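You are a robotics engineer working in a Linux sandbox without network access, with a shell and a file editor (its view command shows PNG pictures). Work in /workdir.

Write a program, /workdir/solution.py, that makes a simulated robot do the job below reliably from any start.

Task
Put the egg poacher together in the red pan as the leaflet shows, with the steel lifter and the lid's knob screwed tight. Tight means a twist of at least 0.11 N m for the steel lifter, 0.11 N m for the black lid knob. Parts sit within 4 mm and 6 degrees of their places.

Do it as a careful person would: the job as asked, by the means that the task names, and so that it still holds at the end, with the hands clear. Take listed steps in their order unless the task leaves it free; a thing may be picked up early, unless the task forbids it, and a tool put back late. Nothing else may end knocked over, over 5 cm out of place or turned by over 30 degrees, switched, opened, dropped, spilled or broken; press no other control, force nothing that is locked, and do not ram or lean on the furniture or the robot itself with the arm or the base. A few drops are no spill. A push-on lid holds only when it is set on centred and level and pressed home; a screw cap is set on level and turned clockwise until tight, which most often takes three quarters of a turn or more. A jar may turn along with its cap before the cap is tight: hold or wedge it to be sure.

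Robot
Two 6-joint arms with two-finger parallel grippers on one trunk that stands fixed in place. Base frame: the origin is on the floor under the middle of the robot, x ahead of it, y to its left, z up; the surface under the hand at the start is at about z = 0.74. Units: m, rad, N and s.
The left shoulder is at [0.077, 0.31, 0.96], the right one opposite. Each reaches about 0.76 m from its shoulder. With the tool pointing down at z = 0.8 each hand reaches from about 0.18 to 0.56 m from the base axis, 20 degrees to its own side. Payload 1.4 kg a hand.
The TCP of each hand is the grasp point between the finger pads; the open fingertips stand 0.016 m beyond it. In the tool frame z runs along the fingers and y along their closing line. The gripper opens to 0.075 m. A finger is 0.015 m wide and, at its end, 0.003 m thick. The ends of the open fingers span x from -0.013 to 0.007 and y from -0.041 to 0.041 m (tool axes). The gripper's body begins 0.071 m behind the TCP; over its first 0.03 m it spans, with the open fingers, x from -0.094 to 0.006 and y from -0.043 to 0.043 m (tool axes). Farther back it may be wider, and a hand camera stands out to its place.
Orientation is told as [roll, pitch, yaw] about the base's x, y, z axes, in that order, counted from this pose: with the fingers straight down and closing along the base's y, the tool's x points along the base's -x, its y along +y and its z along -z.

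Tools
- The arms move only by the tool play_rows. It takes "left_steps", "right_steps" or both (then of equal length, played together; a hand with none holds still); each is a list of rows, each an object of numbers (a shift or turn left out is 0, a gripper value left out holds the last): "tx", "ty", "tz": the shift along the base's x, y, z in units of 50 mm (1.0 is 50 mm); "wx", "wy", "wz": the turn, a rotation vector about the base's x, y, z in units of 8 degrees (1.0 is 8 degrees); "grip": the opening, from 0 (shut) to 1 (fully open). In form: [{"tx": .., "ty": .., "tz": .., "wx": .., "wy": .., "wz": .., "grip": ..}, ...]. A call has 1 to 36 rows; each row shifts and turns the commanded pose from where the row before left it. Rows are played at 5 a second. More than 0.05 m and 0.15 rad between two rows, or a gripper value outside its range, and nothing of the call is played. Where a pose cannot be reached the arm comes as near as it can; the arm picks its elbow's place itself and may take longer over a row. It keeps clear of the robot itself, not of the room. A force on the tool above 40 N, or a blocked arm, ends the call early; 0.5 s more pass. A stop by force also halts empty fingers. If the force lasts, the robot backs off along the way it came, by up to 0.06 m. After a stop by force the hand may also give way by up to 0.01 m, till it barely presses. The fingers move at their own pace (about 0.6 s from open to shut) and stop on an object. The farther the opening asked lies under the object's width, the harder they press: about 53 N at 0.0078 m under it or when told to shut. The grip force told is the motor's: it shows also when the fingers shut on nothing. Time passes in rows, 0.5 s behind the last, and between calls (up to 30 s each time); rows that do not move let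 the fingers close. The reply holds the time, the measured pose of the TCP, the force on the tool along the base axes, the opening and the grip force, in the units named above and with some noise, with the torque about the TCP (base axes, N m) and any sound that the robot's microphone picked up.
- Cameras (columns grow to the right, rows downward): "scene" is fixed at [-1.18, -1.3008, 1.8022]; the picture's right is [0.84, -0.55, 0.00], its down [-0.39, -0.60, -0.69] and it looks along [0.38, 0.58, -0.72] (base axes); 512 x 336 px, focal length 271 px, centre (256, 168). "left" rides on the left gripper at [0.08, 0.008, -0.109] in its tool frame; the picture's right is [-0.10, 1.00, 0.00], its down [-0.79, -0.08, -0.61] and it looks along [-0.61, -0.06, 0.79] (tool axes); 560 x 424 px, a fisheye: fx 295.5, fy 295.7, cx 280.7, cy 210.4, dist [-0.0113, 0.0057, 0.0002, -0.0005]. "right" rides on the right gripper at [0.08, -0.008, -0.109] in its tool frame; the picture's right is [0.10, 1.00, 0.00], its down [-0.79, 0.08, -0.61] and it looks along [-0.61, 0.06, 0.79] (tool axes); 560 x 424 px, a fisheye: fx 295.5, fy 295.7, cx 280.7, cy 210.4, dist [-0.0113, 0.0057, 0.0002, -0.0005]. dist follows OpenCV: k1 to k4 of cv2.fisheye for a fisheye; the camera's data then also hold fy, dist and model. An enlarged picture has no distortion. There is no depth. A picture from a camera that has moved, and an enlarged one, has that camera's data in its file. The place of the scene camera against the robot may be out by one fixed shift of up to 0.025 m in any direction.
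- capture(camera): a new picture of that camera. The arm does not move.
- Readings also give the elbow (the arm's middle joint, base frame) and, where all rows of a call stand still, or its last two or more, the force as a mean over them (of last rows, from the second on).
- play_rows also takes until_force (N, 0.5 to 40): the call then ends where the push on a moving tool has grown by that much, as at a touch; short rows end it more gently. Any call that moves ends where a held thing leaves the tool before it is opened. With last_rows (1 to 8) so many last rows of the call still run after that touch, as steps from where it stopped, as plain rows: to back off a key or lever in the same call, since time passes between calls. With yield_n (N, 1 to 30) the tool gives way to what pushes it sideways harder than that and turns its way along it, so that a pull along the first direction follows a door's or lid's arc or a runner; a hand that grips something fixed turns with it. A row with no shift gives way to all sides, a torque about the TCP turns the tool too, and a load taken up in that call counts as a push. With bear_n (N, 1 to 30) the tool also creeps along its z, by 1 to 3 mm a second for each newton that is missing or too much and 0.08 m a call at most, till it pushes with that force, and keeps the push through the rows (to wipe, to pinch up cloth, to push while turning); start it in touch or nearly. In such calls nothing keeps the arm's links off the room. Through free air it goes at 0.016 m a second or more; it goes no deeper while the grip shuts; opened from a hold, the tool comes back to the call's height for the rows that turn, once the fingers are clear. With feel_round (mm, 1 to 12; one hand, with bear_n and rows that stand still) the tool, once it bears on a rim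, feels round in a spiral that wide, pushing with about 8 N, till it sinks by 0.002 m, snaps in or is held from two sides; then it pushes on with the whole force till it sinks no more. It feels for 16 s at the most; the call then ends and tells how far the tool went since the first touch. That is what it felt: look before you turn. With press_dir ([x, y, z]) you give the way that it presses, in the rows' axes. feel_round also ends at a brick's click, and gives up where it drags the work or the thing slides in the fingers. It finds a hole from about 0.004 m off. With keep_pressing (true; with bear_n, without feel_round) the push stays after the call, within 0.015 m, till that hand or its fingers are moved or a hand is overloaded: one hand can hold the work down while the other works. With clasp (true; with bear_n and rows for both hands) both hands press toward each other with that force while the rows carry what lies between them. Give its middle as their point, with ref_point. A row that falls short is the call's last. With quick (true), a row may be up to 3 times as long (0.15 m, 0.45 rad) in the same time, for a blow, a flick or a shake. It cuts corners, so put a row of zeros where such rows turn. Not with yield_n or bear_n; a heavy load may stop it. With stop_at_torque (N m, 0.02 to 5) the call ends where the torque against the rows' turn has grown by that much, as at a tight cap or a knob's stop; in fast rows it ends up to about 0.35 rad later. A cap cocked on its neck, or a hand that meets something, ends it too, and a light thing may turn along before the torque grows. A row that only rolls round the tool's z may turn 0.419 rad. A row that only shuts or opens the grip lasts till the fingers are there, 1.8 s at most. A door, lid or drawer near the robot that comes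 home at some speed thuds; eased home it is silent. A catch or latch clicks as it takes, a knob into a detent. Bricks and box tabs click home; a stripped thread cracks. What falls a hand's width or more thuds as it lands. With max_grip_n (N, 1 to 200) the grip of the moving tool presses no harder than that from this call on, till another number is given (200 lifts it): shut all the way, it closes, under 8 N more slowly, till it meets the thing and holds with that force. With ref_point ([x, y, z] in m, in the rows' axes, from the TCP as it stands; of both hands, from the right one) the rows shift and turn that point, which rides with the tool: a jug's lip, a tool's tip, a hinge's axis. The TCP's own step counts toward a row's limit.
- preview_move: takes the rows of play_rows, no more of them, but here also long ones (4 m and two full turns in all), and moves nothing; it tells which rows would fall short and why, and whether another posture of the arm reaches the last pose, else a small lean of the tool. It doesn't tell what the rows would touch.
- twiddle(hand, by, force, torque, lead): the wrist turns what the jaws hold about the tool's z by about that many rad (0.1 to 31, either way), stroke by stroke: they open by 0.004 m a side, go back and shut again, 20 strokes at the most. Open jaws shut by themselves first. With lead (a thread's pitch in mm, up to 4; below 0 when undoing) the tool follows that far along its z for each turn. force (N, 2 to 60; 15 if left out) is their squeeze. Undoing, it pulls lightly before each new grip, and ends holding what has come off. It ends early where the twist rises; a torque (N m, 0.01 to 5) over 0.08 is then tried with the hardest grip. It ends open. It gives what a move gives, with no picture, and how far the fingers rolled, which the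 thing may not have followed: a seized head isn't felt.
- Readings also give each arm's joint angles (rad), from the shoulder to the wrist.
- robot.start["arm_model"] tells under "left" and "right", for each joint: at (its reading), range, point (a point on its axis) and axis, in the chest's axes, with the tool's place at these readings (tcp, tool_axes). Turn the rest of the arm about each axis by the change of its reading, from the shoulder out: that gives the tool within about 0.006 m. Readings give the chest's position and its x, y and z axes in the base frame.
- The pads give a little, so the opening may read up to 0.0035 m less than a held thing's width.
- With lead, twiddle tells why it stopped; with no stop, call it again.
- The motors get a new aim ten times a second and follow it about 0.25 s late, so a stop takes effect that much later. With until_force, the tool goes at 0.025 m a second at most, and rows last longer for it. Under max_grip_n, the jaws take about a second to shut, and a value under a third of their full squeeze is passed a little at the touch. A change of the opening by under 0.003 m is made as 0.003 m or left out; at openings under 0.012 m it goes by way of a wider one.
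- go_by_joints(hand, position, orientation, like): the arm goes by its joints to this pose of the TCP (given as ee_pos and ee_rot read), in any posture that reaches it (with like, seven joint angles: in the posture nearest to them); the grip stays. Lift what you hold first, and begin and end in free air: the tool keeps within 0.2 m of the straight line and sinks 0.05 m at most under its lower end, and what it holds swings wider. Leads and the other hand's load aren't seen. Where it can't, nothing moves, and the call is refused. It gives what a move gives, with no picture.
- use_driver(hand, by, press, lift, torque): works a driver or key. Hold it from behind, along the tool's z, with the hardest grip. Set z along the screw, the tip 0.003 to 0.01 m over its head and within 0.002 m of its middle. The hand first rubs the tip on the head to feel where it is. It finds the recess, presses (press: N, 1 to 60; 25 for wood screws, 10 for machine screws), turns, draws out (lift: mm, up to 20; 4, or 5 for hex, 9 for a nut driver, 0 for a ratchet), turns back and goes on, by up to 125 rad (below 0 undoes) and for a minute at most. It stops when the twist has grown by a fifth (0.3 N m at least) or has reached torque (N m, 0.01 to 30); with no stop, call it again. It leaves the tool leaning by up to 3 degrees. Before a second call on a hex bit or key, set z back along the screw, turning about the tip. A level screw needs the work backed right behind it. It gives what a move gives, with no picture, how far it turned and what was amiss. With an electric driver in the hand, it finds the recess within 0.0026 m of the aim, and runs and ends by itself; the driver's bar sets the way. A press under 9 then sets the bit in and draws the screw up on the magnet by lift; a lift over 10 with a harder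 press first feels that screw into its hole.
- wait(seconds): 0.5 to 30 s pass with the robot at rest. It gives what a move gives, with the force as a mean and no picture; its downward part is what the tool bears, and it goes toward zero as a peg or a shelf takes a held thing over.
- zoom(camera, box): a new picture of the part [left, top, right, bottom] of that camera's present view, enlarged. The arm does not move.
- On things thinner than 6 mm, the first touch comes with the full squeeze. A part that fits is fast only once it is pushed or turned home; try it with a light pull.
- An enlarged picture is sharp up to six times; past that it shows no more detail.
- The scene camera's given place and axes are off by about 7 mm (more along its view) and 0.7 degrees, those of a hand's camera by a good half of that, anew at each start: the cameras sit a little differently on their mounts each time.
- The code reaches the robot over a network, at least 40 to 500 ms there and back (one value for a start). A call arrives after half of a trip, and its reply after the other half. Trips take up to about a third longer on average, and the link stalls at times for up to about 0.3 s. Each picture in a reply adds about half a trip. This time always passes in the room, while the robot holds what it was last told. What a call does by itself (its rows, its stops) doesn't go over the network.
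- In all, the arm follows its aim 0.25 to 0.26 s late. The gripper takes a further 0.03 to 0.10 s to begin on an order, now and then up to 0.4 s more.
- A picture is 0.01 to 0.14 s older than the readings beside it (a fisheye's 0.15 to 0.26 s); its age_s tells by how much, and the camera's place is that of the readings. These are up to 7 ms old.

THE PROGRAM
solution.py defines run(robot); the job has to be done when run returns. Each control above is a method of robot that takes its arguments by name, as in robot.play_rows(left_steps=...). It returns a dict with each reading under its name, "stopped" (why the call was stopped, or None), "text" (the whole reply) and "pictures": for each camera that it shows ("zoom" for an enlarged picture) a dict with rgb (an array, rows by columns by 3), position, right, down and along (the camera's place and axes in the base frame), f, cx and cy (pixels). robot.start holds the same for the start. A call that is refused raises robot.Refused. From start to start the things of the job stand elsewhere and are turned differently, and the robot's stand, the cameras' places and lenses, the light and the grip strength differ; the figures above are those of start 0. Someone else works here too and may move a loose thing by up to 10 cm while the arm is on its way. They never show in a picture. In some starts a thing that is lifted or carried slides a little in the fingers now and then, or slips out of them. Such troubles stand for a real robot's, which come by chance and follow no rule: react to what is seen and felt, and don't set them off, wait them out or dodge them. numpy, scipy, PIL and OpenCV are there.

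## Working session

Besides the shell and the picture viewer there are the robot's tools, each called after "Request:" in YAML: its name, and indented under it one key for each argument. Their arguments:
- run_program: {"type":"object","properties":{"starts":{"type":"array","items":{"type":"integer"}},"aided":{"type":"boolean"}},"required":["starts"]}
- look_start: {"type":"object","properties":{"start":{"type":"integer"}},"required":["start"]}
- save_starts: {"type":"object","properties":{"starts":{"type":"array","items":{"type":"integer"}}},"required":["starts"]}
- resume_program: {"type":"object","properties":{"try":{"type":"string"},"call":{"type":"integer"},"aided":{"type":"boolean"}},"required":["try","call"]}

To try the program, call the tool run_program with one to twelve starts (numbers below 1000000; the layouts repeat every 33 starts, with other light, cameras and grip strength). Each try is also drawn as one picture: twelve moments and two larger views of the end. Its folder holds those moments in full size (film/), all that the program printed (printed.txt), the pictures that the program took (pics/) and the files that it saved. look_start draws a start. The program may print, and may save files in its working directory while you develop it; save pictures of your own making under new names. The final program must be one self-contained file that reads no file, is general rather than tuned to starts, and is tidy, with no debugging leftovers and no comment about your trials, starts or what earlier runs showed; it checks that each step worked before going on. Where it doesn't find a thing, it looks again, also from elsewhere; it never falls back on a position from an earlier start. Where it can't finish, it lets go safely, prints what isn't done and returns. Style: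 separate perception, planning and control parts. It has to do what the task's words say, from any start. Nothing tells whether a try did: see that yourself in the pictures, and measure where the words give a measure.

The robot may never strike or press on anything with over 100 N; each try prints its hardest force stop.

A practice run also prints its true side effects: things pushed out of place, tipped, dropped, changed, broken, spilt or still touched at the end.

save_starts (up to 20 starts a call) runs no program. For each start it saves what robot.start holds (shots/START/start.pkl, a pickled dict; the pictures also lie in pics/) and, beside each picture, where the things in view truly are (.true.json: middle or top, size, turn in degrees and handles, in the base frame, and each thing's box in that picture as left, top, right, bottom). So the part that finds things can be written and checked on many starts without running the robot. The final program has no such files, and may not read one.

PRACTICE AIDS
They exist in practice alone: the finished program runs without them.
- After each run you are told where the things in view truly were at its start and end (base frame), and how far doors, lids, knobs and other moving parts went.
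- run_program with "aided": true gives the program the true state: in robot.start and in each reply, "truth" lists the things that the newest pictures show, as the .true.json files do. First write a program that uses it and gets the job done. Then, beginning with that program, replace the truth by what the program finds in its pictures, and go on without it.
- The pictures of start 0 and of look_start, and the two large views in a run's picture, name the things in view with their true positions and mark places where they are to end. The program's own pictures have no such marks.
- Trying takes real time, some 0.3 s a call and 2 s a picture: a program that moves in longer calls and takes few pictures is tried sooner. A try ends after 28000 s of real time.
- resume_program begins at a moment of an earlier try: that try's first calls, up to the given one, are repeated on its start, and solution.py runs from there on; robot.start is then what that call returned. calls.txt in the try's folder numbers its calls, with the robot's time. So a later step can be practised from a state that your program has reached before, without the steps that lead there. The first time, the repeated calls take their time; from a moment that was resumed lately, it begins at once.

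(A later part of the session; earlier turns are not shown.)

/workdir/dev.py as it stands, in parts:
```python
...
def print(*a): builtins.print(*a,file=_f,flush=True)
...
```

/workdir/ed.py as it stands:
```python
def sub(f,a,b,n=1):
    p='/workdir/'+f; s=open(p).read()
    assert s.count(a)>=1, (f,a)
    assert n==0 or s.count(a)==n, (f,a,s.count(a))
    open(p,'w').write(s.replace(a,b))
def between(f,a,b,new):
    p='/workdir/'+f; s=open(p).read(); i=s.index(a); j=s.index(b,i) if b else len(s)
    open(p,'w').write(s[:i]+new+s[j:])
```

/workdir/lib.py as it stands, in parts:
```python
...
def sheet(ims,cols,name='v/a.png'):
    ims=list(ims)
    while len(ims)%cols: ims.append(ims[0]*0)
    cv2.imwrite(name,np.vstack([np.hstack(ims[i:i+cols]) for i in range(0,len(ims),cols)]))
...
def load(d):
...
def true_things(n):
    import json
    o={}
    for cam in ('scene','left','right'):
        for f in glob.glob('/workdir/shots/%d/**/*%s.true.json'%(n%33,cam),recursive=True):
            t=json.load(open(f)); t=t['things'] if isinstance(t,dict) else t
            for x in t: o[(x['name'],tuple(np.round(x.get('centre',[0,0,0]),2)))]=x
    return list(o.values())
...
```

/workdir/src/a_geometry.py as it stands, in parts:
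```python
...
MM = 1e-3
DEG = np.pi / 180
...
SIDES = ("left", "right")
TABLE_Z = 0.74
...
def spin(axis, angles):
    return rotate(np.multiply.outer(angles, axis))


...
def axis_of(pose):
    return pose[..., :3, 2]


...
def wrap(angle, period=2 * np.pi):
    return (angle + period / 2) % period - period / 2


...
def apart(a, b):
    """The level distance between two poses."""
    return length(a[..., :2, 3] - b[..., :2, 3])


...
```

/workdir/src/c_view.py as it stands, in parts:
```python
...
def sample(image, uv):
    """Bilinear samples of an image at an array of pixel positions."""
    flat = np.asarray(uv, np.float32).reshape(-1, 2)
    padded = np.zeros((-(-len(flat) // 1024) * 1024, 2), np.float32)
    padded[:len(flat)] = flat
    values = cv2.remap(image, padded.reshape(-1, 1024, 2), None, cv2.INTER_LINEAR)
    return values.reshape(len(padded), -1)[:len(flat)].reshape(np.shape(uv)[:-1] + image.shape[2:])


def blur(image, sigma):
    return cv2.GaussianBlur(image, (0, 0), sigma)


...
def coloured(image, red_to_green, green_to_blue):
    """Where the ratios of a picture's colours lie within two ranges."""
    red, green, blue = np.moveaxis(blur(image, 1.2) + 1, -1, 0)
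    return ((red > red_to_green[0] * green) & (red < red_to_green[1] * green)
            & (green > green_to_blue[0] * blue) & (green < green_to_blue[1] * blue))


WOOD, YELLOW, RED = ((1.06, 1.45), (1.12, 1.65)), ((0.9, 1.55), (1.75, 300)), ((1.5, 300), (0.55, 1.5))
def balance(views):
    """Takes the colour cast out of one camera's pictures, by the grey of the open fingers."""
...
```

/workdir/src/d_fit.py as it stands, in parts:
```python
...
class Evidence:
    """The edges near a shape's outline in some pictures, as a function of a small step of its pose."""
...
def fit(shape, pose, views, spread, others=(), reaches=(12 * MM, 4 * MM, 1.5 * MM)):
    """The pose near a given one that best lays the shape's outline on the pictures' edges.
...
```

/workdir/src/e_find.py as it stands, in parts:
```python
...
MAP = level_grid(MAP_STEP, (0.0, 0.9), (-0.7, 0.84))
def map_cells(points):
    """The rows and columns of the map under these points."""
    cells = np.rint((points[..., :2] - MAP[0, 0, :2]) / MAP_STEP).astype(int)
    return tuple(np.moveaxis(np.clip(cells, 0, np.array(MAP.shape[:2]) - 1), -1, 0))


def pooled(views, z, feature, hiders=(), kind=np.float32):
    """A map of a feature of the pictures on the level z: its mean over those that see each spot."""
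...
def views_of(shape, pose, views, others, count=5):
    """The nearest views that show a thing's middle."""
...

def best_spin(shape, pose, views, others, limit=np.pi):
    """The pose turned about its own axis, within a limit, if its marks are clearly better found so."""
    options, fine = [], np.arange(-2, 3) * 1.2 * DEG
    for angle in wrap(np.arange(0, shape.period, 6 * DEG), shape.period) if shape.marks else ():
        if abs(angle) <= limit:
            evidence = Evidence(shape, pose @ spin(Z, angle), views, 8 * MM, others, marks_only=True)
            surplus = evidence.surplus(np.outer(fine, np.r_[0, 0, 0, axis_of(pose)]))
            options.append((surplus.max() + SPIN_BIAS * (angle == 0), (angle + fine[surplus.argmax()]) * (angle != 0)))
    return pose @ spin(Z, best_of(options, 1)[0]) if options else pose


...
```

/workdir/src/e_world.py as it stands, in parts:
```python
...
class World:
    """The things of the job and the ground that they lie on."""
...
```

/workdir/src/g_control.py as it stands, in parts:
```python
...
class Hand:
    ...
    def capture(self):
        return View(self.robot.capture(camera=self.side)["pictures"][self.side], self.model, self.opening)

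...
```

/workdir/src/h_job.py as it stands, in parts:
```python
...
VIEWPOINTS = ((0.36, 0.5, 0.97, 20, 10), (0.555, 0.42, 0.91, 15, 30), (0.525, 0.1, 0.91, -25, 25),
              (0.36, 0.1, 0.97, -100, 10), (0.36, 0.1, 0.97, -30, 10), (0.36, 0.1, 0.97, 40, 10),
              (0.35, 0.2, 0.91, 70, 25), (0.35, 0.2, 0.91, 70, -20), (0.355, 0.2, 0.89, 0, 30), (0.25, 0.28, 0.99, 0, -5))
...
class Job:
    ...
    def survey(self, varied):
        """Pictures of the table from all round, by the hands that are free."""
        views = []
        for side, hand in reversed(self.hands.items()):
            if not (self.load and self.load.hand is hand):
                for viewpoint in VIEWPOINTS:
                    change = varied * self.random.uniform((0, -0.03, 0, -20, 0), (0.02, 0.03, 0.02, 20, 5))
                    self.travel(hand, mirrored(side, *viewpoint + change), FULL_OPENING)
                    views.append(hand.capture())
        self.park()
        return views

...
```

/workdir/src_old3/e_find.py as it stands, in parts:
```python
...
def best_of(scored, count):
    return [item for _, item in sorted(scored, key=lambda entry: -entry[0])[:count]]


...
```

```bash
cd /workdir; cat e/full.py dev.py pack.py lg.sh sh.py lib.py corp.py t14.py t18.py
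```

```text
CALLS=[0]; LAST={}; JOB=[None]
class Proxy:
    def __init__(s,r): s._r=r
    def __getattr__(s,k):
        a=getattr(s._r,k)
        if k not in ('play_rows','capture','zoom','wait'): return a
        def f(**kw):
            CALLS[0]+=1; r=a(**kw)
            if 'time' in r: LAST['t']=r['time']
            if r.get('truth') and k!='play_rows': LAST['truth']=truth(r); LAST.setdefault('all',{}).update({k:v for k,v in truth(r).items() if k!='poaching cup' or len(v)==4})
            if r.get('stopped') and 'torque grew' not in r['stopped']: print(T(),'STOPPED',r['stopped'][:200])
            x=[l for l in r.get('text','').split('\n') if re.search('sound|heard|thud|click|crack|out of reach',l)]
            if x: print('   TEXT',str(x)[:250])
            return r
        return f
import re
NAMES={'pan':'red poacher pan','cup':'poaching cup','lid knob':'black lid knob'}
def true_of(thing,pose):
    c=thing.shape.centre(pose); xs=LAST.get('truth',{}).get(NAMES.get(thing.shape.name,thing.shape.name),[])
    if not xs: return ''
    x=min(xs,key=lambda x:length(c-x['centre']))
    return 'true %s y%.0f t%.0f err %s'%(x['centre'],x['yaw'],x['tilt'],((c-x['centre'])/MM).round(1))
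def brief(t): return 'None' if t.pose is None else '%s y%.0f t%.0f'%(t.centre.round(3).tolist(),yaw_of(t.pose)/DEG,tilt(t.pose)/DEG)
def keep(view,tag,items=(),**k):
    p=dict(view.picture); p['rgb']=cv2.imencode('.jpg',p['rgb'],[1,97,cv2.IMWRITE_JPEG_SAMPLING_FACTOR,cv2.IMWRITE_JPEG_SAMPLING_FACTOR_444])[1]
    LOG.append(dict(tag=tag,pic=p,side=view.side,opening=view.opening,pose=view.pose,items=list(items),**k)); return len(LOG)-1
def snap(W): return [t.pose for t in W.things]
def wrapm(cls,name,after=None,before=None):
    f=getattr(cls,name)
    def g(s,*a,**k):
        if before: before(s,*a,**k)
        r=f(s,*a,**k)
        if after: after(s,r,*a,**k)
        return r
    setattr(cls,name,g)
def T(): return '[%d %.0fs]'%(CALLS[0],LAST.get('t',0))
def _measure(W,r,thing,view,spread):
    n=keep(view,'fit '+thing.shape.name,[(thing.shape.name,r[0])],world=snap(W),thing=W.things.index(thing),spread=spread,truth=LAST.get('truth'))
    print('    #%d'%n,'held' if spread is HELD else 'fit',thing.shape.name,'s%.2f'%r[1],'LOOSE %.2f'%LAST['s']*int(r[1]!=LAST['s']),'moved',(difference(r[0],thing.pose)/U6).round(1),'y%.1f t%.1f'%(yaw_of(r[0])/DEG,tilt(r[0])/DEG),true_of(thing,r[0]))
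wrapm(World,'measure',_measure)
def _fit(W,r,thing,views,spread,pose=None):
    LAST['s']=r[1]
    if len(views)!=1: print('    refit',thing.shape.name,len(views),round(r[1],2))
    elif views[0].lens is not None: print('    watch',thing.shape.name,round(r[1],2))
wrapm(World,'fit',_fit)
def _refind(W,r,thing,wide,close):
    keep(wide,'wide',[(t.shape.name,t.pose) for t in W.known() if t.shape is not LEAFLET],world=snap(W)); n=keep(close,'refind',[(thing.shape.name,thing.pose)],world=snap(W),thing=W.things.index(thing))
    print('    #%d refind'%n,thing.shape.name,'s%.2f'%r,brief(thing),true_of(thing,thing.pose))
wrapm(World,'refind',_refind)
wrapm(World,'search',lambda W,r,t,*a:print('  search',t.shape.name,'s%.2f'%r,brief(t)))
def _views(W,views,*a):
    n=len(LOG)
    for v in views: keep(v,'survey' if not any(e['tag']=='mapped' for e in LOG) else 'resurvey',group=n)
    LOG.append(dict(tag='cal',models={s:(m.given_mount,m.errors) for s,m in JOB[0].models.items()})); LOG.append(dict(tag='mapped',world=snap(W),state=state(JOB[0]),truth=dict(LAST.get('all',{})))); save()
wrapm(World,'map_all',before=_views); wrapm(World,'update',before=_views)
def ginfo(shape,grip,g): return 'grip%d pitch %.0f'%(GRIPS[shape].index(grip),np.arctan2(-g[2,0],-g[2,2])/DEG)
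wrapm(Planner,'placing',lambda P,r,side,grip,held,*a:print('  placing','goal' if r[0] in P.goals else 'stop','fall'*(r[0].fall>0),place_of(r[0].pose).round(3).tolist(),'tilt %.0f'%(tilt(r[0].pose)/DEG),'q',P.rater.models[side].joints(r[1])))
wrapm(Job,'pick_up',lambda J,r,t,P:print('  picked',J.load.hand.side,ginfo(t.shape,J.load.grip,inverse(J.load.held)),'w',J.load.hand.opening,'F',J.load.hand.reading('ft_force'),'q',J.load.hand.q),lambda J,t,P:print(T(),'PICK',t.shape.name,brief(t),'cost %.1f'%P.grasp(t.pose)[0]))
wrapm(Hand,'approach',lambda h,r,poses,**k:print('    approached',(difference(h.pose,poses[-1])/U6).round(1),'F',h.force.round(1)))
wrapm(Hand,'touch_down',lambda h,r,p:print('    down %.1f'%(r/MM),(difference(h.pose,p)/U6).round(1),'F',h.force.round(1)))
wrapm(Job,'misfit',lambda J,r,h,t,p:print('  MISFIT',t.shape.name,(r/U6).round(1)))
def _follow(h,r,path,*a,**k):
    if 'stop_at_torque' in k: print('    stroke',r,'yaw %.0f -> %.0f'%(yaw_of(h.model.tool(path[0]))/DEG,yaw_of(h.pose)/DEG),'F',h.reading('ft_force'),'Mz',h.reading('moment')[2],'w',h.opening)
wrapm(Hand,'follow',_follow)
def state(J):
    W=J.world; i=W.things.index
    return dict(models={s:(m.given_mount,m.errors) for s,m in J.models.items()},poses=snap(W),asm={i(t):p for t,p in W.assembly.items()},maps=[np.packbits(m) for m in (W.table,W.cloth,W.rack)],active=J.active and J.active.side,lens={s:{k:v for k,v in h.lens.picture.items() if k!='rgb'} for s,h in J.hands.items()})
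def run(robot):
    robot=Proxy(robot); first=0
    if 'STATE' in globals():
        S=STATE; first=S['step']; CALLS[0]=S['call']
        for s in SIDES: robot.start.setdefault('pictures',{})[s]=dict(S['lens'][s],rgb=np.zeros((424,560,3),np.uint8))
    J=JOB[0]=Job(robot); W=J.world
    try:
        if 'STATE' in globals():
            for s,h in J.hands.items(): h.model=ArmModel(s,*S['models'][s])
            for t,p in zip(W.things,S['poses']): t.pose=p
            W.assembly={W.things[k]:p for k,p in S['asm'].items()}; J.active=J.hands.get(S['active'])
            W.table,W.cloth,W.rack=(np.unpackbits(m)[:W.table.size].reshape(W.table.shape)>0 for m in S['maps'])
            LOG.append(dict(tag='cal',models=S['models'])); LOG.append(dict(tag='mapped',world=snap(W)))
        else: J.get_bearings()
        for k,(name,step) in list(enumerate(J.steps()))[first:globals().get('UNTIL',99)]:
            LOG.append(dict(tag='state',state=dict(state(J),step=k,call=CALLS[0]))); print(T(),'STEP',k,name,'cpu %.0f'%time.process_time()); save()
            J.persist(step)
        J.park(); print(T(),'DONE cpu %.0f'%time.process_time())
    except Mishap as m: print(T(),'GAVE UP',m)
    except Exception: print(traceback.format_exc())
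    save()


# ---- dev
import pickle,builtins,time,base64,zlib,traceback
np.set_printoptions(precision=2,suppress=True,linewidth=170)
_f=open("log.txt","w")
def print(*a): builtins.print(*a,file=_f,flush=True)
LOG=[]
def save(): pickle.dump(LOG,open('log.pkl','wb'))
D=np.radians
U6=np.repeat([MM,DEG],3)
def truth(reply):
    t=reply.get('truth',[]); t=t['things'] if isinstance(t,dict) else t
    o={}
    for x in t: o.setdefault(x['name'],[]).append(x)
    return o
def show(h,tag='',pose=None):
    print(tag,'t',h.reply['time'],place_of(h.pose).round(4).tolist(),'' if pose is None else difference(h.pose,pose)/U6,'F',h.reading('ft_force'),'M',h.reading('moment'),h.opening,h.reading('grip_force'),h.reply['stopped'])
def unpack(s): return pickle.loads(zlib.decompress(base64.b64decode(s)))
import pickle,zlib,base64,sys,glob
d=glob.glob('runs/'+sys.argv[1])[0]
L=pickle.load(open(d+'/log.pkl','rb')); S=[e['state'] for e in L if e['tag']=='state' and e['state']['step']==int(sys.argv[2])][0]
print('STATE=unpack(%r)'%base64.b64encode(zlib.compress(pickle.dumps(S))).decode()); print(d,'call',S['call'],file=sys.stderr)
#!/bin/bash
# lg.sh run [from-step] : compact log
sed -E 's/ true \[[^]]*\]//; s/  +/ /g; s/\[ /[/g' runs/$1/log.txt | awk -v s="$2" 'BEGIN{p=(s=="")} $0~("STEP " s " "){p=1} p' | cut -c1-${3:-170}
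from lib import *
import re
d=sorted(glob.glob('runs/*'))[-1] if sys.argv[1]=='-' else glob.glob('runs/%s*'%sys.argv[1])[0]
L=pickle.load(open(d+'/log.pkl','rb'))
cal=[e for e in L if e['tag']=='cal'][0]
models={s:ArmModel(s,*cal['models'][s]) for s in SIDES}
SH={s.name:s for s in (PAN,PLATE,LIFTER,CUP,LID,KNOB,BOARD)}
def view(i):
    e=L[i];v=View(dec(e['pic']),models[e['side']],e['opening']);v.place(models[e['side']],e['pose']);return v
if __name__=='__main__':
    a=sys.argv[2]
    if re.fullmatch(r'[\d,:]+',a): idx=[i for t in a.split(',') for i in (range(*map(int,t.split(':'))) if ':' in t else [int(t)]) if i<len(L) and 'pic' in L[i]]
    else: idx=[i for i,e in enumerate(L) if 'pic' in e and re.fullmatch(a,e['tag'])]
    n=len(idx);cols=int(sys.argv[3]) if len(sys.argv)>3 else (3 if n<=6 else 4 if n<=12 else 6); size=min(560,1600//cols)
    sheet([label(draw(view(i),[(SH[k],p) for k,p in L[i].get('items',[])],size),'%d %s'%(i,L[i]['tag'])) for i in idx],cols); print(idx)
import glob,pickle,time,sys
exec(compile(''.join(open(f).read() for f in sorted(glob.glob('/workdir/src/*.py'))),'src','exec'))
np.set_printoptions(precision=2,suppress=True,linewidth=170)
_R=np.eye(4);_R[:3,:3]=Rotation.from_matrix(np.array([[0,1,0],[-0.7907,0,-0.6122],[-0.6122,0,0.7907]]).T).as_matrix()
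MOUNT={h:shift((0.0801,s*0.0078,-0.1093))@spin(Z,s*np.radians(5.6))@_R for h,s in (('left',1),('right',-1))}
U6=np.repeat([MM,DEG],3)
def draw(view,items,size=None,crop=None):
    im=np.uint8(np.clip(255*(view.rgb/255)**0.75,0,255))[...,::-1].copy()
    k=2 if crop is None else 4
    im=cv2.resize(im,None,fx=k,fy=k,interpolation=cv2.INTER_CUBIC)
    for shape,pose in items:
        p,t=shape.outline(pose,view.eye); ok=view.sees(p)
        for (u,v),o in zip(view.project(p),ok): cv2.circle(im,(int(((u+.5)*k-.5)*8),int(((v+.5)*k-.5)*8)),20,(255,0,255) if o else (255,128,0),-1,cv2.LINE_AA,3)
    if crop is not None:
        u,v=view.project(np.array(crop[0]))*k; r=crop[1]/length(np.array(crop[0])-view.eye)*view.f*k
        im=cv2.warpAffine(im,np.array([[1,0,r-u],[0,1,r-v]]),(int(2*r),int(2*r)))
    im=im[::-1,::-1]
    if size:
        s=size/max(im.shape[:2]); im=cv2.resize(im,None,fx=s,fy=s,interpolation=cv2.INTER_AREA)
        im=cv2.copyMakeBorder(im,0,size-im.shape[0],0,size-im.shape[1],0)
    return np.ascontiguousarray(im)
def sheet(ims,cols,name='v/a.png'):
    ims=list(ims)
    while len(ims)%cols: ims.append(ims[0]*0)
    cv2.imwrite(name,np.vstack([np.hstack(ims[i:i+cols]) for i in range(0,len(ims),cols)]))
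def label(im,t): cv2.putText(im,t,(3,16),0,.55,(0,255,255),1,cv2.LINE_AA); return im
SH={s.name:s for s in (PAN,PLATE,LIFTER,CUP,LID,KNOB,BOARD)}
def dec(p): return dict(p,rgb=cv2.imdecode(p['rgb'],1)) if p['rgb'].ndim<3 else p
def load(d):
    L=pickle.load(open(d+'/log.pkl','rb'))
    cal=[e for e in L if e['tag']=='cal'][0]
    models={s:ArmModel(s,*cal['models'][s]) for s in SIDES}
    V=[]
    for e in L:
        if e['tag']=='survey':
            v=View(dec(e['pic']),models[e['side']],e['opening']);v.place(models[e['side']],e['pose']);V.append(v)
    return V,models,L
def true_things(n):
    import json
    o={}
    for cam in ('scene','left','right'):
        for f in glob.glob('/workdir/shots/%d/**/*%s.true.json'%(n%33,cam),recursive=True):
            t=json.load(open(f)); t=t['things'] if isinstance(t,dict) else t
            for x in t: o[(x['name'],tuple(np.round(x.get('centre',[0,0,0]),2)))]=x
    return list(o.values())
def world(d):
    W=World(); P,W.table,W.cloth=pickle.load(open(d+'/world.pkl','rb'))
    for x,p in zip(W.things,P): x.pose=p
    return W
def gauge(W,t):
    a=[];b=[]
    for x,n in [(W.pan,'red poacher pan'),(W.plate,'cup plate'),(W.lid,'glass lid')]+[(c,'poaching cup') for c in W.cups]:
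        c=x.shape.centre(x.pose); y=min(t[n],key=lambda y:length(c-y['centre'])); a.append(y['centre'][:2]); b.append(c[:2])
    M=cv2.estimateAffinePartial2D(np.array(a)*1000,np.array(b)*1000,method=cv2.LMEDS)[0]
    return lambda p:np.r_[M[:,:2]@p[:2]+M[:,2]/1000,p[2]]
def world_at(L,step=0):
    S=[e['state'] for e in L if e['tag']=='state' and e['state']['step']==step][0]; W=World()
    for t,p in zip(W.things,S['poses']): t.pose=p
    W.assembly={W.things[k]:p for k,p in S['asm'].items()}
    W.table,W.cloth,W.rack=(np.unpackbits(m)[:W.table.size].reshape(W.table.shape)>0 for m in S['maps'])
    return W
from lib import *
def entries(pattern,tagre):
    import re
    for d in sorted(glob.glob(pattern)):
        try: L=pickle.load(open(d+'/log.pkl','rb'))
        except Exception: continue
        cal=[e for e in L if e['tag']=='cal']
        if not cal or not any(e['tag']=='state' for e in L): continue
        models={s:ArmModel(s,*cal[0]['models'][s]) for s in SIDES}
        def view(e):
            v=View(dec(e['pic']),models[e['side']],e['opening']);v.place(models[e['side']],e['pose']);return v
        for i,e in enumerate(L):
            if re.fullmatch(tagre,e['tag']):
                st=[x['state']['step'] for x in L[:i] if x['tag']=='state']
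                W=world_at(L,st[-1] if st else 0)
                for t,p in zip(W.things,e['world']): t.pose=p
                W.boards[0].pose,W.boards[1].pose=e['world'][2:4]
                yield d[5:],i,L,e,W,view
NAMES={'pan':'red poacher pan','cup':'poaching cup','lid knob':'black lid knob'}
def truth_of(e,shape,pose):
    xs=(e.get('truth') or {}).get(NAMES.get(shape.name,shape.name),[])
    return min(xs,key=lambda x:length(shape.centre(pose)-x['centre'])) if xs else None
from lib import *
from t12 import tt
import json
NAMES={'pan':'red poacher pan','cup':'poaching cup','lid knob':'black lid knob'}
def check(W,t):
    out=[]
    for x in W.things:
        if x.pose is None: out.append(x.shape.name+' MISSING'); continue
        c=x.shape.centre(x.pose)
        cand=[y for n,ys in t.items() for y in ys if n==NAMES.get(x.shape.name,x.shape.name) or x.shape is BOARD and 'board' in n]
        if not cand: continue
        y=min(cand,key=lambda y:length(c-y['centre']))
        d=length((c-y['centre'])[:2])/MM; dt=tilt(x.pose)/DEG-y['tilt']; dy=wrap(yaw_of(x.pose)-y['yaw']*DEG,x.shape.period)/DEG if x.shape in(CUP,PLATE) else wrap(yaw_of(x.pose)-(y['yaw']+90)*DEG,np.pi)/DEG if x.shape is PAN else 0
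        if d>(45 if x.shape is LEAFLET else 22) or abs(dt)>6 and x.shape is not LEAFLET or abs(dy)>7: out.append('%s d%.0f dt%.0f dy%.0f'%(x.shape.name,d,dt,dy))
    return out
if __name__=='__main__':
  for d in sys.argv[1:]:
    V,models,L=load(d); t={}; t0=time.time()
    for x in true_things(int(d.split('start')[1])): t.setdefault(x['name'],[]).append(x)
    W=World(); S=[]; f=W.search; W.search=lambda *a:S.append(f(*a))
    W.map_all(V)
    print(d[5:],np.array(S)-0.2,[len(x.candidates) for x in W.things if x.candidates],round(time.time()-t0),check(W,t),flush=True)
from lib import *
def synth(n,rnd):
    T=true_things(n); W=World(); by={}
    for t in T: by.setdefault(t['name'],[]).append(t)
    def put(x,t,yaw=None):
        lean=t['tilt']*DEG; yaw=t['yaw']*DEG if yaw is None else yaw
        turn=spin(Z,rnd.uniform(0,7))@spin(Y,lean)@spin(Z,rnd.uniform(0,7)) if lean else spin(Z,yaw)
        x.pose=shift(t['centre'])@turn@shift(-x.shape.middle)
    t=by['red poacher pan'][0]; put(W.pan,t,(t['yaw']+90)*DEG); px=t['centre'][0]
    put(W.plate,by['cup plate'][0]); put(W.lid,dict(by['glass lid'][0],tilt=0)); put(W.knob,by['black lid knob'][0]); put(W.lifter,by['steel lifter'][0])
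    for c,t in zip(W.cups,by['poaching cup']): put(c,t)
    for b,k in zip(W.boards,('grey draining board','cream draining board')):
        t=by.get(k,[dict(centre=place_of(W.pan.pose)+[-0.045,0.3 if 'grey' in k else -0.3,0],yaw=0)])[0]; b.pose=shift(np.r_[t['centre'][:2],0.74])@spin(Z,t['yaw']*DEG)
    t=by.get('leaflet',[dict(centre=[px+.24,W.pan.pose[1,3],0],yaw=-90)])[0]
    W.leaflet.pose=shift(np.r_[t['centre'][:2],0.74])@spin(Z,(t['yaw']+90)*DEG)@shift((-0.085,0,0))
    W.table=(MAP[...,0]>W.boards[0].pose[0,3]-0.19)&(abs(MAP[...,1]-W.pan.pose[1,3])<0.65)
    W.rack=shadow(cloud_of(W.plate)); W.cloth=(MAP[...,1]<W.pan.pose[1,3]-0.46)&(MAP[...,0]>px)&~shadow(cloud_of(W.lid),0.02)
    g=Relief(W.ground())
    for x in [W.lifter,W.knob]+W.cups:
        x.pose=raised(x.pose,max(0,-g.clearance(x.pose[None],x.shape.cloud,0)[0]))
    return W
models={s:ArmModel(s,MOUNT[s]) for s in SIDES}
def pinfo(side,T):
    q=models[side].joints(T); return 'e%.1f'%q[2]
def bring(W,x,goals,P=None):
    out=''
    for hop in range(5):
        P=P or Planner(W,x,goals,models,np.random.default_rng(hop))
        c,side,grip,g=P.grasp(x.pose)
        if not np.isfinite(c): return out+' FAIL',None
        place,T=P.placing(side,grip,inverse(g))
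        pts=np.vstack([grip.fingers,grip.body,transform(inverse(g),x.shape.sparse)])
        try: r=route(models[side],W.heights(x),models[side].joints(backed_off(x.pose@g,HOVER)),raised(T,place.hover),pts); top=models[side].tool(r)[:,2,3].max()
        except Mishap: top=9
        out+='%s%d%s:%d%s '%(side[0],GRIPS[x.shape].index(grip),'f'*(place.fall>0),c,'' if top<0.94 else '^%.2f'%top)
        x.pose=spun_like(x.shape,place.pose,T@inverse(g)); P=None
        if place in goals: return out,place
    return out+' LOOP',None
def screw(W,x):
    try: side,st=plan_strokes(W,x,models); return '[%s%d p%d]'%(side[0],5*len(st)-5,round(180-tilt(st[0])/DEG))
    except Mishap: return '[NOSCREW]'
if __name__=='__main__':
  for n in map(int,sys.argv[1:]):
    t0=time.time(); W=synth(n,np.random.default_rng(n)); o='%d: '%n
    def do(x,P=None):
        s,pl=bring(W,x,P.goals if P else seats(W,x),P)
        if pl: W.mount(x,pl.pose)
        return s
    o+='P '+do(W.plate)+'| S '+do(W.lifter)+screw(W,W.lifter); cups=list(W.cups)
    while cups:
        goals=awkward_first(W,cups[0],seats(W,cups[0]),models)
        P=[Planner(W,c,goals,models,np.random.default_rng(0)) for c in cups]; k=np.argmin([p.grasp(c.pose)[0] for p,c in zip(P,cups)])
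        o+='| c '+do(cups.pop(k),P[k])
    o+='| L '+do(W.lid)+'| K '+do(W.knob)+screw(W,W.knob)
    print(o,round(time.time()-t0),flush=True)
```

```bash
cd /workdir; nproc; free -m | head -2; cp -r src src_old4; cat > /tmp/e4.py <<'EOF'
from ed import *
between('src/e_find.py','def best_spin(',None,'''def best_spin(shape, pose, views, others, limit):
    """The pose turned about its own axis, within a limit, if its marks are clearly better found so."""
    options, fine = [], np.arange(-2, 3) * 1.2 * DEG
    for angle in wrap(np.arange(0, shape.period, 6 * DEG), shape.period) if shape.marks and limit else ():
        if abs(angle) <= limit:
            evidence = Evidence(shape, pose @ spin(Z, angle), views, 8 * MM, others, marks_only=True)
            surplus = evidence.surplus(np.outer(fine, np.r_[0, 0, 0, axis_of(pose)]))
            options.append((surplus.max(), angle + fine[surplus.argmax()]) if angle else (surplus.max() + 4, 0.0))
    return pose @ spin(Z, best_of(options, 1)[0]) if options else pose


def best_fit(shape, guesses, views, others, spin_limit=np.pi):
    """The best pose that comes of several rough guesses, and its score."""
    spread, rough, fine = np.repeat([5 * MM, min(12 * DEG, 8 * MM / shape.radius)], 3), [], [(None, 0)]
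    for pose in guesses:
        pose, score = fit(shape, pose, views_of(shape, pose, views, others), spread, others, (8 * MM, 4 * MM))
        rough.append((score, pose))
    tried = []
    for pose in best_of(rough, 3):
        if not any(apart(pose, p) < 4 * MM and axis_of(pose) @ axis_of(p) > 0.99 for p in tried):
            tried.append(pose)
            showing = views_of(shape, pose, views, others)
            pose = best_spin(shape, pose, showing, others, spin_limit)
            fine.append(fit(shape, pose, showing, spread, others, (4 * MM, 2 * MM)))
    return max(fine, key=lambda entry: entry[1])
''')
sub('src/h_job.py','''                    views.append(hand.capture())
''','''                    views.append(hand.capture())
                balance(views[-len(VIEWPOINTS):])
''')
sub('lib.py','''    return V,models,L
''','''    for s in SIDES:
        if any(v.side==s for v in V): balance([v for v in V if v.side==s])
    return V,models,L
''')
EOF
PYTHONPATH=. python3 /tmp/e4.py; cat t12.py | head -20; ls -d runs/02[2678]*/log.pkl | wc -l
(python3 t14.py runs/028_start11 runs/028_start1 runs/028_start2 runs/028_start3 > o1.txt 2>&1 &  python3 t14.py runs/028_start4 runs/028_start5 runs/028_start7 runs/028_start9 > o2.txt 2>&1; wait); cat o1.txt o2.txt
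```

```text
2
               total        used        free      shared  buff/cache   available
Mem:            3984         319        3683          13         211        3665
from lib import *
def tt(L):
    o={}
    for t in [e for e in L if e['tag']=='truth'][0]['truth']:
        for n,xs in t.items():
            if len(xs)>=len(o.get(n,[])): o[n]=xs
    return o
if __name__=='__main__':
  ims=[]
  for n in range(11):
    V,models,L=load('runs/022_start%d'%n); t=tt(L)
    lf=t['leaflet'][0]; print(n,lf['centre'],lf['size'],lf['yaw'],np.round(np.subtract(lf['centre'],t['red poacher pan'][0]['centre']),3))
    if n in (0,9):
        best=None
        for lean in (15,20,25,30):
          for hh in (0.27,0.285,0.3):
            S=Shape('l',[Block((0,-210,0),(1,210,hh*1000),12)])
            p=shift(np.array(lf['centre'])*[1,1,0]+[0,0,0.74])@spin(Z,(lf['yaw']+90)*DEG)@shift((-0.09,0,0))@spin(Y,lean*DEG)
            vs=[v for v in V if v.sees(transform(p,S.cloud[::500])).mean()>0.3]
            q,s=fit(S,p,vs,np.array([10,10,2,1,3,3])*U6,reaches=(24*MM,10*MM,4*MM))
28
Traceback (most recent call last):
  File "/workdir/t14.py", line 21, in <module>
    W.map_all(V)
    ~~~~~~~~~^^^
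  File "src", line 1070, in map_all
  File "/workdir/t14.py", line 20, in <lambda>
    W=World(); S=[]; f=W.search; W.search=lambda *a:S.append(f(*a))
                                                             ~^^^^
  File "src", line 1104, in search
  File "src", line 937, in best_fit
  File "src", line 920, in best_spin
  File "src", line 765, in __init__
  File "src", line 548, in sees
  File "src", line 442, in sample
cv2.error: OpenCV(4.12.0) /io/opencv/modules/imgproc/src/imgwarp.cpp:1703: error: (-215:Assertion failed) !_map1.empty() in function 'remap'

Traceback (most recent call last):
  File "/workdir/t14.py", line 21, in <module>
    W.map_all(V)
    ~~~~~~~~~^^^
  File "src", line 1070, in map_all
  File "/workdir/t14.py", line 20, in <lambda>
    W=World(); S=[]; f=W.search; W.search=lambda *a:S.append(f(*a))
                                                             ~^^^^
  File "src", line 1104, in search
  File "src", line 937, in best_fit
  File "src", line 920, in best_spin
  File "src", line 765, in __init__
  File "src", line 548, in sees
  File "src", line 442, in sample
cv2.error: OpenCV(4.12.0) /io/opencv/modules/imgproc/src/imgwarp.cpp:1703: error: (-215:Assertion failed) !_map1.empty() in function 'remap'
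```

```bash
cd /workdir; cat > /tmp/e5.py <<'EOF'
from ed import *
sub('src/c_view.py',"padded = np.zeros((-(-len(flat) // 1024) * 1024, 2), np.float32)","padded = np.zeros((len(flat) // 1024 * 1024 + 1024, 2), np.float32)")
EOF
PYTHONPATH=. python3 /tmp/e5.py; export OMP_NUM_THREADS=1 OPENBLAS_NUM_THREADS=1
(python3 t14.py runs/028_start11 runs/028_start1 runs/028_start2 runs/028_start3 runs/028_start10 runs/028_start12 runs/022_start{6,8,9,10} > o1.txt 2>&1 &  python3 t14.py runs/028_start4 runs/028_start5 runs/028_start7 runs/028_start9 runs/022_start{0,1,2,3,4,5} > o2.txt 2>&1; wait); cat o1.txt o2.txt
```

```text
028_start11 [0.76 0.87 0.78 0.78 0.76 0.66 0.82 0.82 0.81 0.83 0.86 0.65] [] 38 ['glass lid d24 dt0 dy0']
028_start1 [0.78 0.91 0.82 0.71 0.88 0.66 0.78 0.82 0.85 0.78 0.83 0.52] [5] 46 []
028_start2 [0.79 0.92 0.73 0.71 0.89 0.7  0.82 0.86 0.82 0.81 0.86 0.55] [] 48 []
028_start3 [0.79 0.93 0.81 0.63 0.89 0.69 0.81 0.87 0.85 0.83 0.85 0.59] [] 52 []
028_start10 [0.78 0.82 0.77 0.74 0.84 0.74 0.79 0.82 0.81 0.82 0.8  0.61] [] 52 []
028_start12 [0.78 0.69 0.8  0.71 0.88 0.36 0.77 0.82 0.82 0.77 0.83 0.58] [1] 51 []
022_start6 [0.73 0.66 0.8  0.78 0.81 0.72 0.79 0.81 0.74 0.78 0.86 0.57] [] 46 []
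022_start8 [0.8  0.87 0.82 0.78 0.77 0.66 0.76 0.79 0.78 0.76 0.81 0.62] [] 46 []
022_start9 [ 0.76  0.83  0.83  0.73  0.83  0.75  0.29  0.26 -0.2  -0.2   0.84  0.53] [1, 1, 5] 40 ['cup d21 dt65 dy154', 'cup d22 dt67 dy-154', 'cup MISSING', 'cup MISSING']
022_start10 [0.78 0.8  0.78 0.75 0.84 0.74 0.83 0.82 0.83 0.81 0.83 0.61] [] 36 []
028_start4 [0.78 0.92 0.83 0.79 0.88 0.69 0.82 0.83 0.81 0.8  0.82 0.56] [] 41 []
028_start5 [0.8  0.89 0.85 0.74 0.83 0.75 0.77 0.82 0.83 0.66 0.92 0.61] [] 53 []
028_start7 [0.79 0.89 0.78 0.78 0.83 0.73 0.87 0.81 0.8  0.8  0.83 0.64] [] 51 []
028_start9 [ 0.75  0.81  0.71  0.62  0.83  0.75 -0.2  -0.2  -0.2  -0.2   0.84  0.51] [5] 62 ['cup MISSING', 'cup MISSING', 'cup MISSING', 'cup MISSING']
022_start0 [0.77 0.76 0.85 0.85 0.84 0.64 0.86 0.76 0.76 0.81 0.87 0.47] [5] 49 []
022_start1 [0.79 0.9  0.82 0.71 0.88 0.67 0.78 0.83 0.85 0.79 0.82 0.48] [5] 49 ['steel lifter d6 dt-10 dy0']
022_start2 [0.79 0.92 0.73 0.7  0.89 0.69 0.83 0.84 0.8  0.82 0.85 0.56] [] 48 []
022_start3 [0.8  0.93 0.81 0.64 0.89 0.69 0.82 0.83 0.87 0.82 0.86 0.62] [] 42 []
022_start4 [0.78 0.93 0.82 0.81 0.88 0.69 0.81 0.83 0.81 0.79 0.83 0.55] [] 39 []
022_start5 [0.78 0.89 0.85 0.74 0.81 0.74 0.82 0.78 0.83 0.67 0.91 0.64] [] 49 []
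```

```bash
cd /workdir; cat > t26.py <<'EOF'
from lib import *
ims=[]
for d in sys.argv[1:]:
    V,models,L=load(d)
    W=World()
    rgb=np.dstack([pooled(V,TABLE_Z+0.015,lambda im,_:im[...,k]) for k in (2,1,0)])
    wood=pooled(V,TABLE_Z,lambda im,_:coloured(im,*WOOD)); red=pooled(V,TABLE_Z+.015,lambda im,_:coloured(im,*RED)); yel=pooled(V,TABLE_Z+.02,lambda im,_:coloured(im,*YELLOW))
    m=np.dstack([wood,yel,red])*255
    ims+=[np.uint8(np.clip(x,0,255))[::-1,::-1] for x in (rgb,m)]
    for x in true_things(int(d.split('start')[1])):
        if x['name']=='poaching cup':
            c=map_cells(np.array(x['centre'])); b,g,r=rgb[c]; print(d,x['centre'],round(r/g,2),round(g/b,2),yel[c].round(2),red[c].round(2))
sheet(ims,2)
EOF
python3 t26.py runs/028_start9 runs/022_start9 runs/028_start11
```

```text
runs/028_start9 [0.24, -0.035, 0.763] 1.16 1.82 0.77 0.0
runs/028_start9 [0.22, 0.277, 0.769] 1.14 2.12 0.73 0.0
runs/028_start9 [0.21, -0.14, 0.763] 1.27 2.13 0.91 0.0
runs/028_start9 [0.281, -0.24, 0.773] 1.15 2.07 0.91 0.0
runs/022_start9 [0.24, -0.035, 0.763] 1.15 1.81 0.77 0.0
runs/022_start9 [0.22, 0.277, 0.769] 1.16 2.21 0.73 0.0
runs/022_start9 [0.21, -0.14, 0.763] 1.25 2.07 0.91 0.0
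runs/022_start9 [0.281, -0.24, 0.773] 1.17 2.1 0.89 0.0
runs/028_start11 [0.398, 0.325, 0.773] 1.23 2.6 0.92 0.0
runs/028_start11 [0.339, 0.191, 0.763] 1.25 2.25 0.93 0.0
runs/028_start11 [0.317, 0.073, 0.763] 1.28 2.62 0.94 0.0
runs/028_start11 [0.351, -0.074, 0.773] 1.28 3.51 0.95 0.0
```

View /workdir/v/a.png

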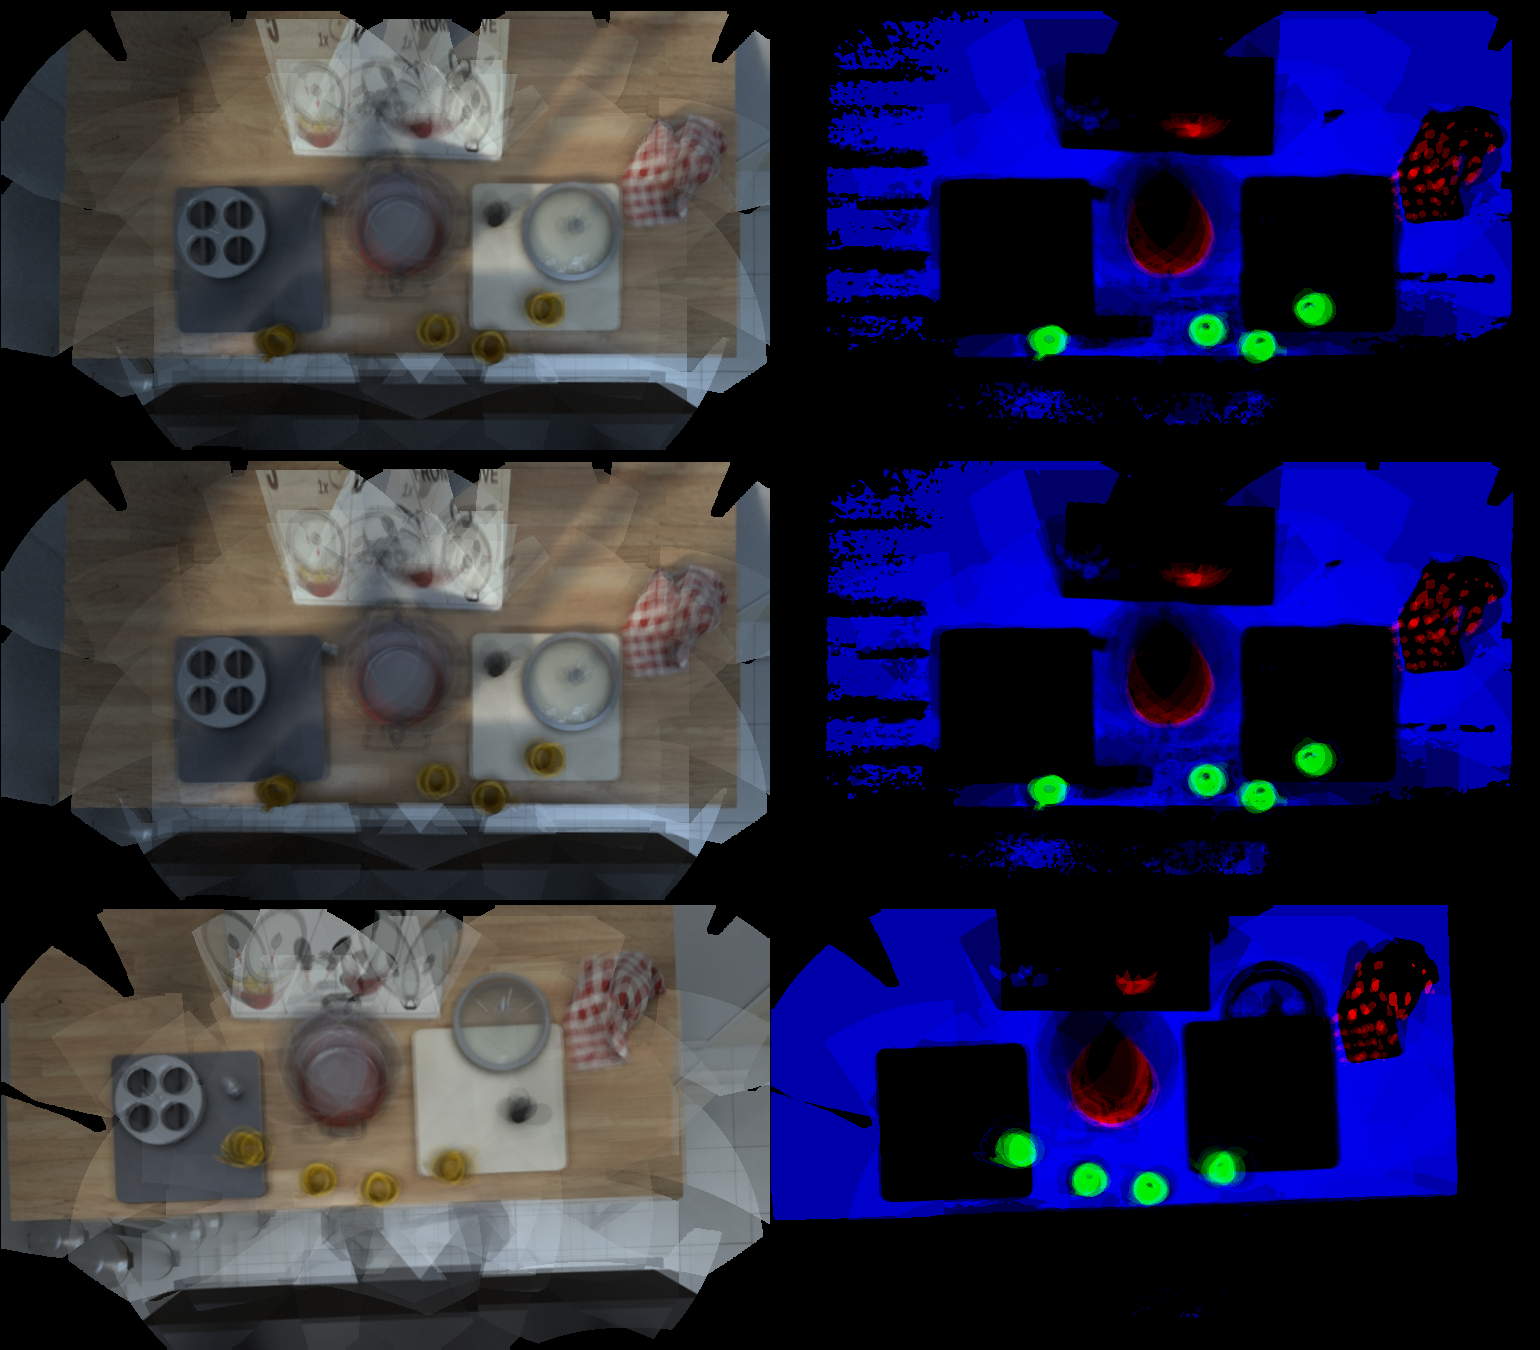

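```bash
cd /workdir; cat > t27.py <<'EOF'
from lib import *
import lib
for d in sorted(glob.glob('runs/028*'))+sorted(glob.glob('runs/022_start[068]')):
    try: V,models,L=load(d)
    except Exception: continue
    T={x['name']:x for x in true_things(int(d.split('start')[1]))}
    px,py=T['red poacher pan']['centre'][:2]
    o=d[5:]
    for s in SIDES:
        vs=[v for v in V if v.side==s]
        rb=pooled(vs,TABLE_Z,lambda im,_:np.log((blur(im,1.2)[...,0]+1)/(blur(im,1.2)[...,2]+1))); cnt=pooled(vs,TABLE_Z,lambda im,_:im[...,0]*0+1)
        rb=rb/np.maximum(cnt,1e-3)
        front=(abs(MAP[...,1]-py)<0.1)&(MAP[...,0]>px-0.21)&(MAP[...,0]<px-0.15)&(cnt>0)
        floor=(abs(MAP[...,1]-py)<0.6)&(MAP[...,0]<px-0.29)&(cnt>0)
        side=(abs(abs(MAP[...,1]-py)-0.3)<0.1)&(MAP[...,0]>px+0.15)&(cnt>0)
        vals=np.uint8(np.clip(128+128*rb[cnt>0],0,255)); th=cv2.threshold(vals,0,1,cv2.THRESH_OTSU)[0]/128-1
        o+=' | %s front %s far %s floor %s otsu %.2f'%(s[0],np.percentile(rb[front],[15,50]),np.percentile(rb[side],[50]),np.percentile(rb[floor],[50,95]),th)
    print(o)
EOF
python3 t27.py
```

```text
028_start1 | l front [0.32 0.4 ] far [0.33] floor [-0.05  0.08] otsu 0.19 | r front [0.28 0.37] far [0.39] floor [-0.07  0.04] otsu 0.19
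028_start10 | l front [0.3  0.37] far [0.31] floor [-0.08  0.1 ] otsu 0.16 | r front [0.22 0.28] far [0.39] floor [-0.06  0.06] otsu 0.20
028_start11 | l front [0.39 0.75] far [0.31] floor [-0.08  0.1 ] otsu 0.17 | r front [0.39 0.57] far [0.35] floor [-0.06  0.14] otsu 0.20
028_start12 | l front [0.36 0.41] far [0.35] floor [-0.05  0.05] otsu 0.18 | r front [0.36 0.44] far [0.36] floor [-0.1   0.05] otsu 0.16
028_start2 | l front [0.36 0.44] far [0.36] floor [-0.03  0.05] otsu 0.19 | r front [0.32 0.44] far [0.43] floor [-0.05  0.08] otsu 0.21
028_start3 | l front [0.32 0.39] far [0.37] floor [-0.07  0.1 ] otsu 0.17 | r front [0.29 0.39] far [0.38] floor [-0.09  0.11] otsu 0.19
028_start4 | l front [0.33 0.45] far [0.36] floor [-0.05  0.15] otsu 0.17 | r front [0.18 0.48] far [0.38] floor [-0.05  0.1 ] otsu 0.20
028_start5 | l front [0.32 0.39] far [0.33] floor [-0.08  0.1 ] otsu 0.18 | r front [0.26 0.36] far [0.35] floor [-0.11  0.13] otsu 0.16
028_start6 | l front [0.34 0.38] far [0.34] floor [-0.08  0.21] otsu 0.17 | r front [0.29 0.31] far [0.37] floor [-0.07  0.16] otsu 0.18
028_start7 | l front [0.21 0.39] far [0.29] floor [-0.19  0.08] otsu 0.09 | r front [0.1  0.33] far [0.41] floor [-0.14  0.11] otsu 0.16
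028_start9 | l front [0.08 0.17] far [0.37] floor [-0.1   0.22] otsu 0.02 | r front [0.15 0.24] far [0.3] floor [-0.12  0.18] otsu 0.09
022_start0 | l front [0.37 0.4 ] far [0.36] floor [-0.05  0.13] otsu 0.18 | r front [0.27 0.34] far [0.42] floor [-0.04  0.13] otsu 0.22
022_start6 | l front [0.33 0.37] far [0.34] floor [-0.08  0.2 ] otsu 0.17 | r front [0.28 0.31] far [0.37] floor [-0.07  0.14] otsu 0.18
022_start8 | l front [0.22 0.3 ] far [0.29] floor [-0.15  0.16] otsu 0.09 | r front [0.07 0.2 ] far [0.31] floor [-0.17  0.11] otsu 0.12
```

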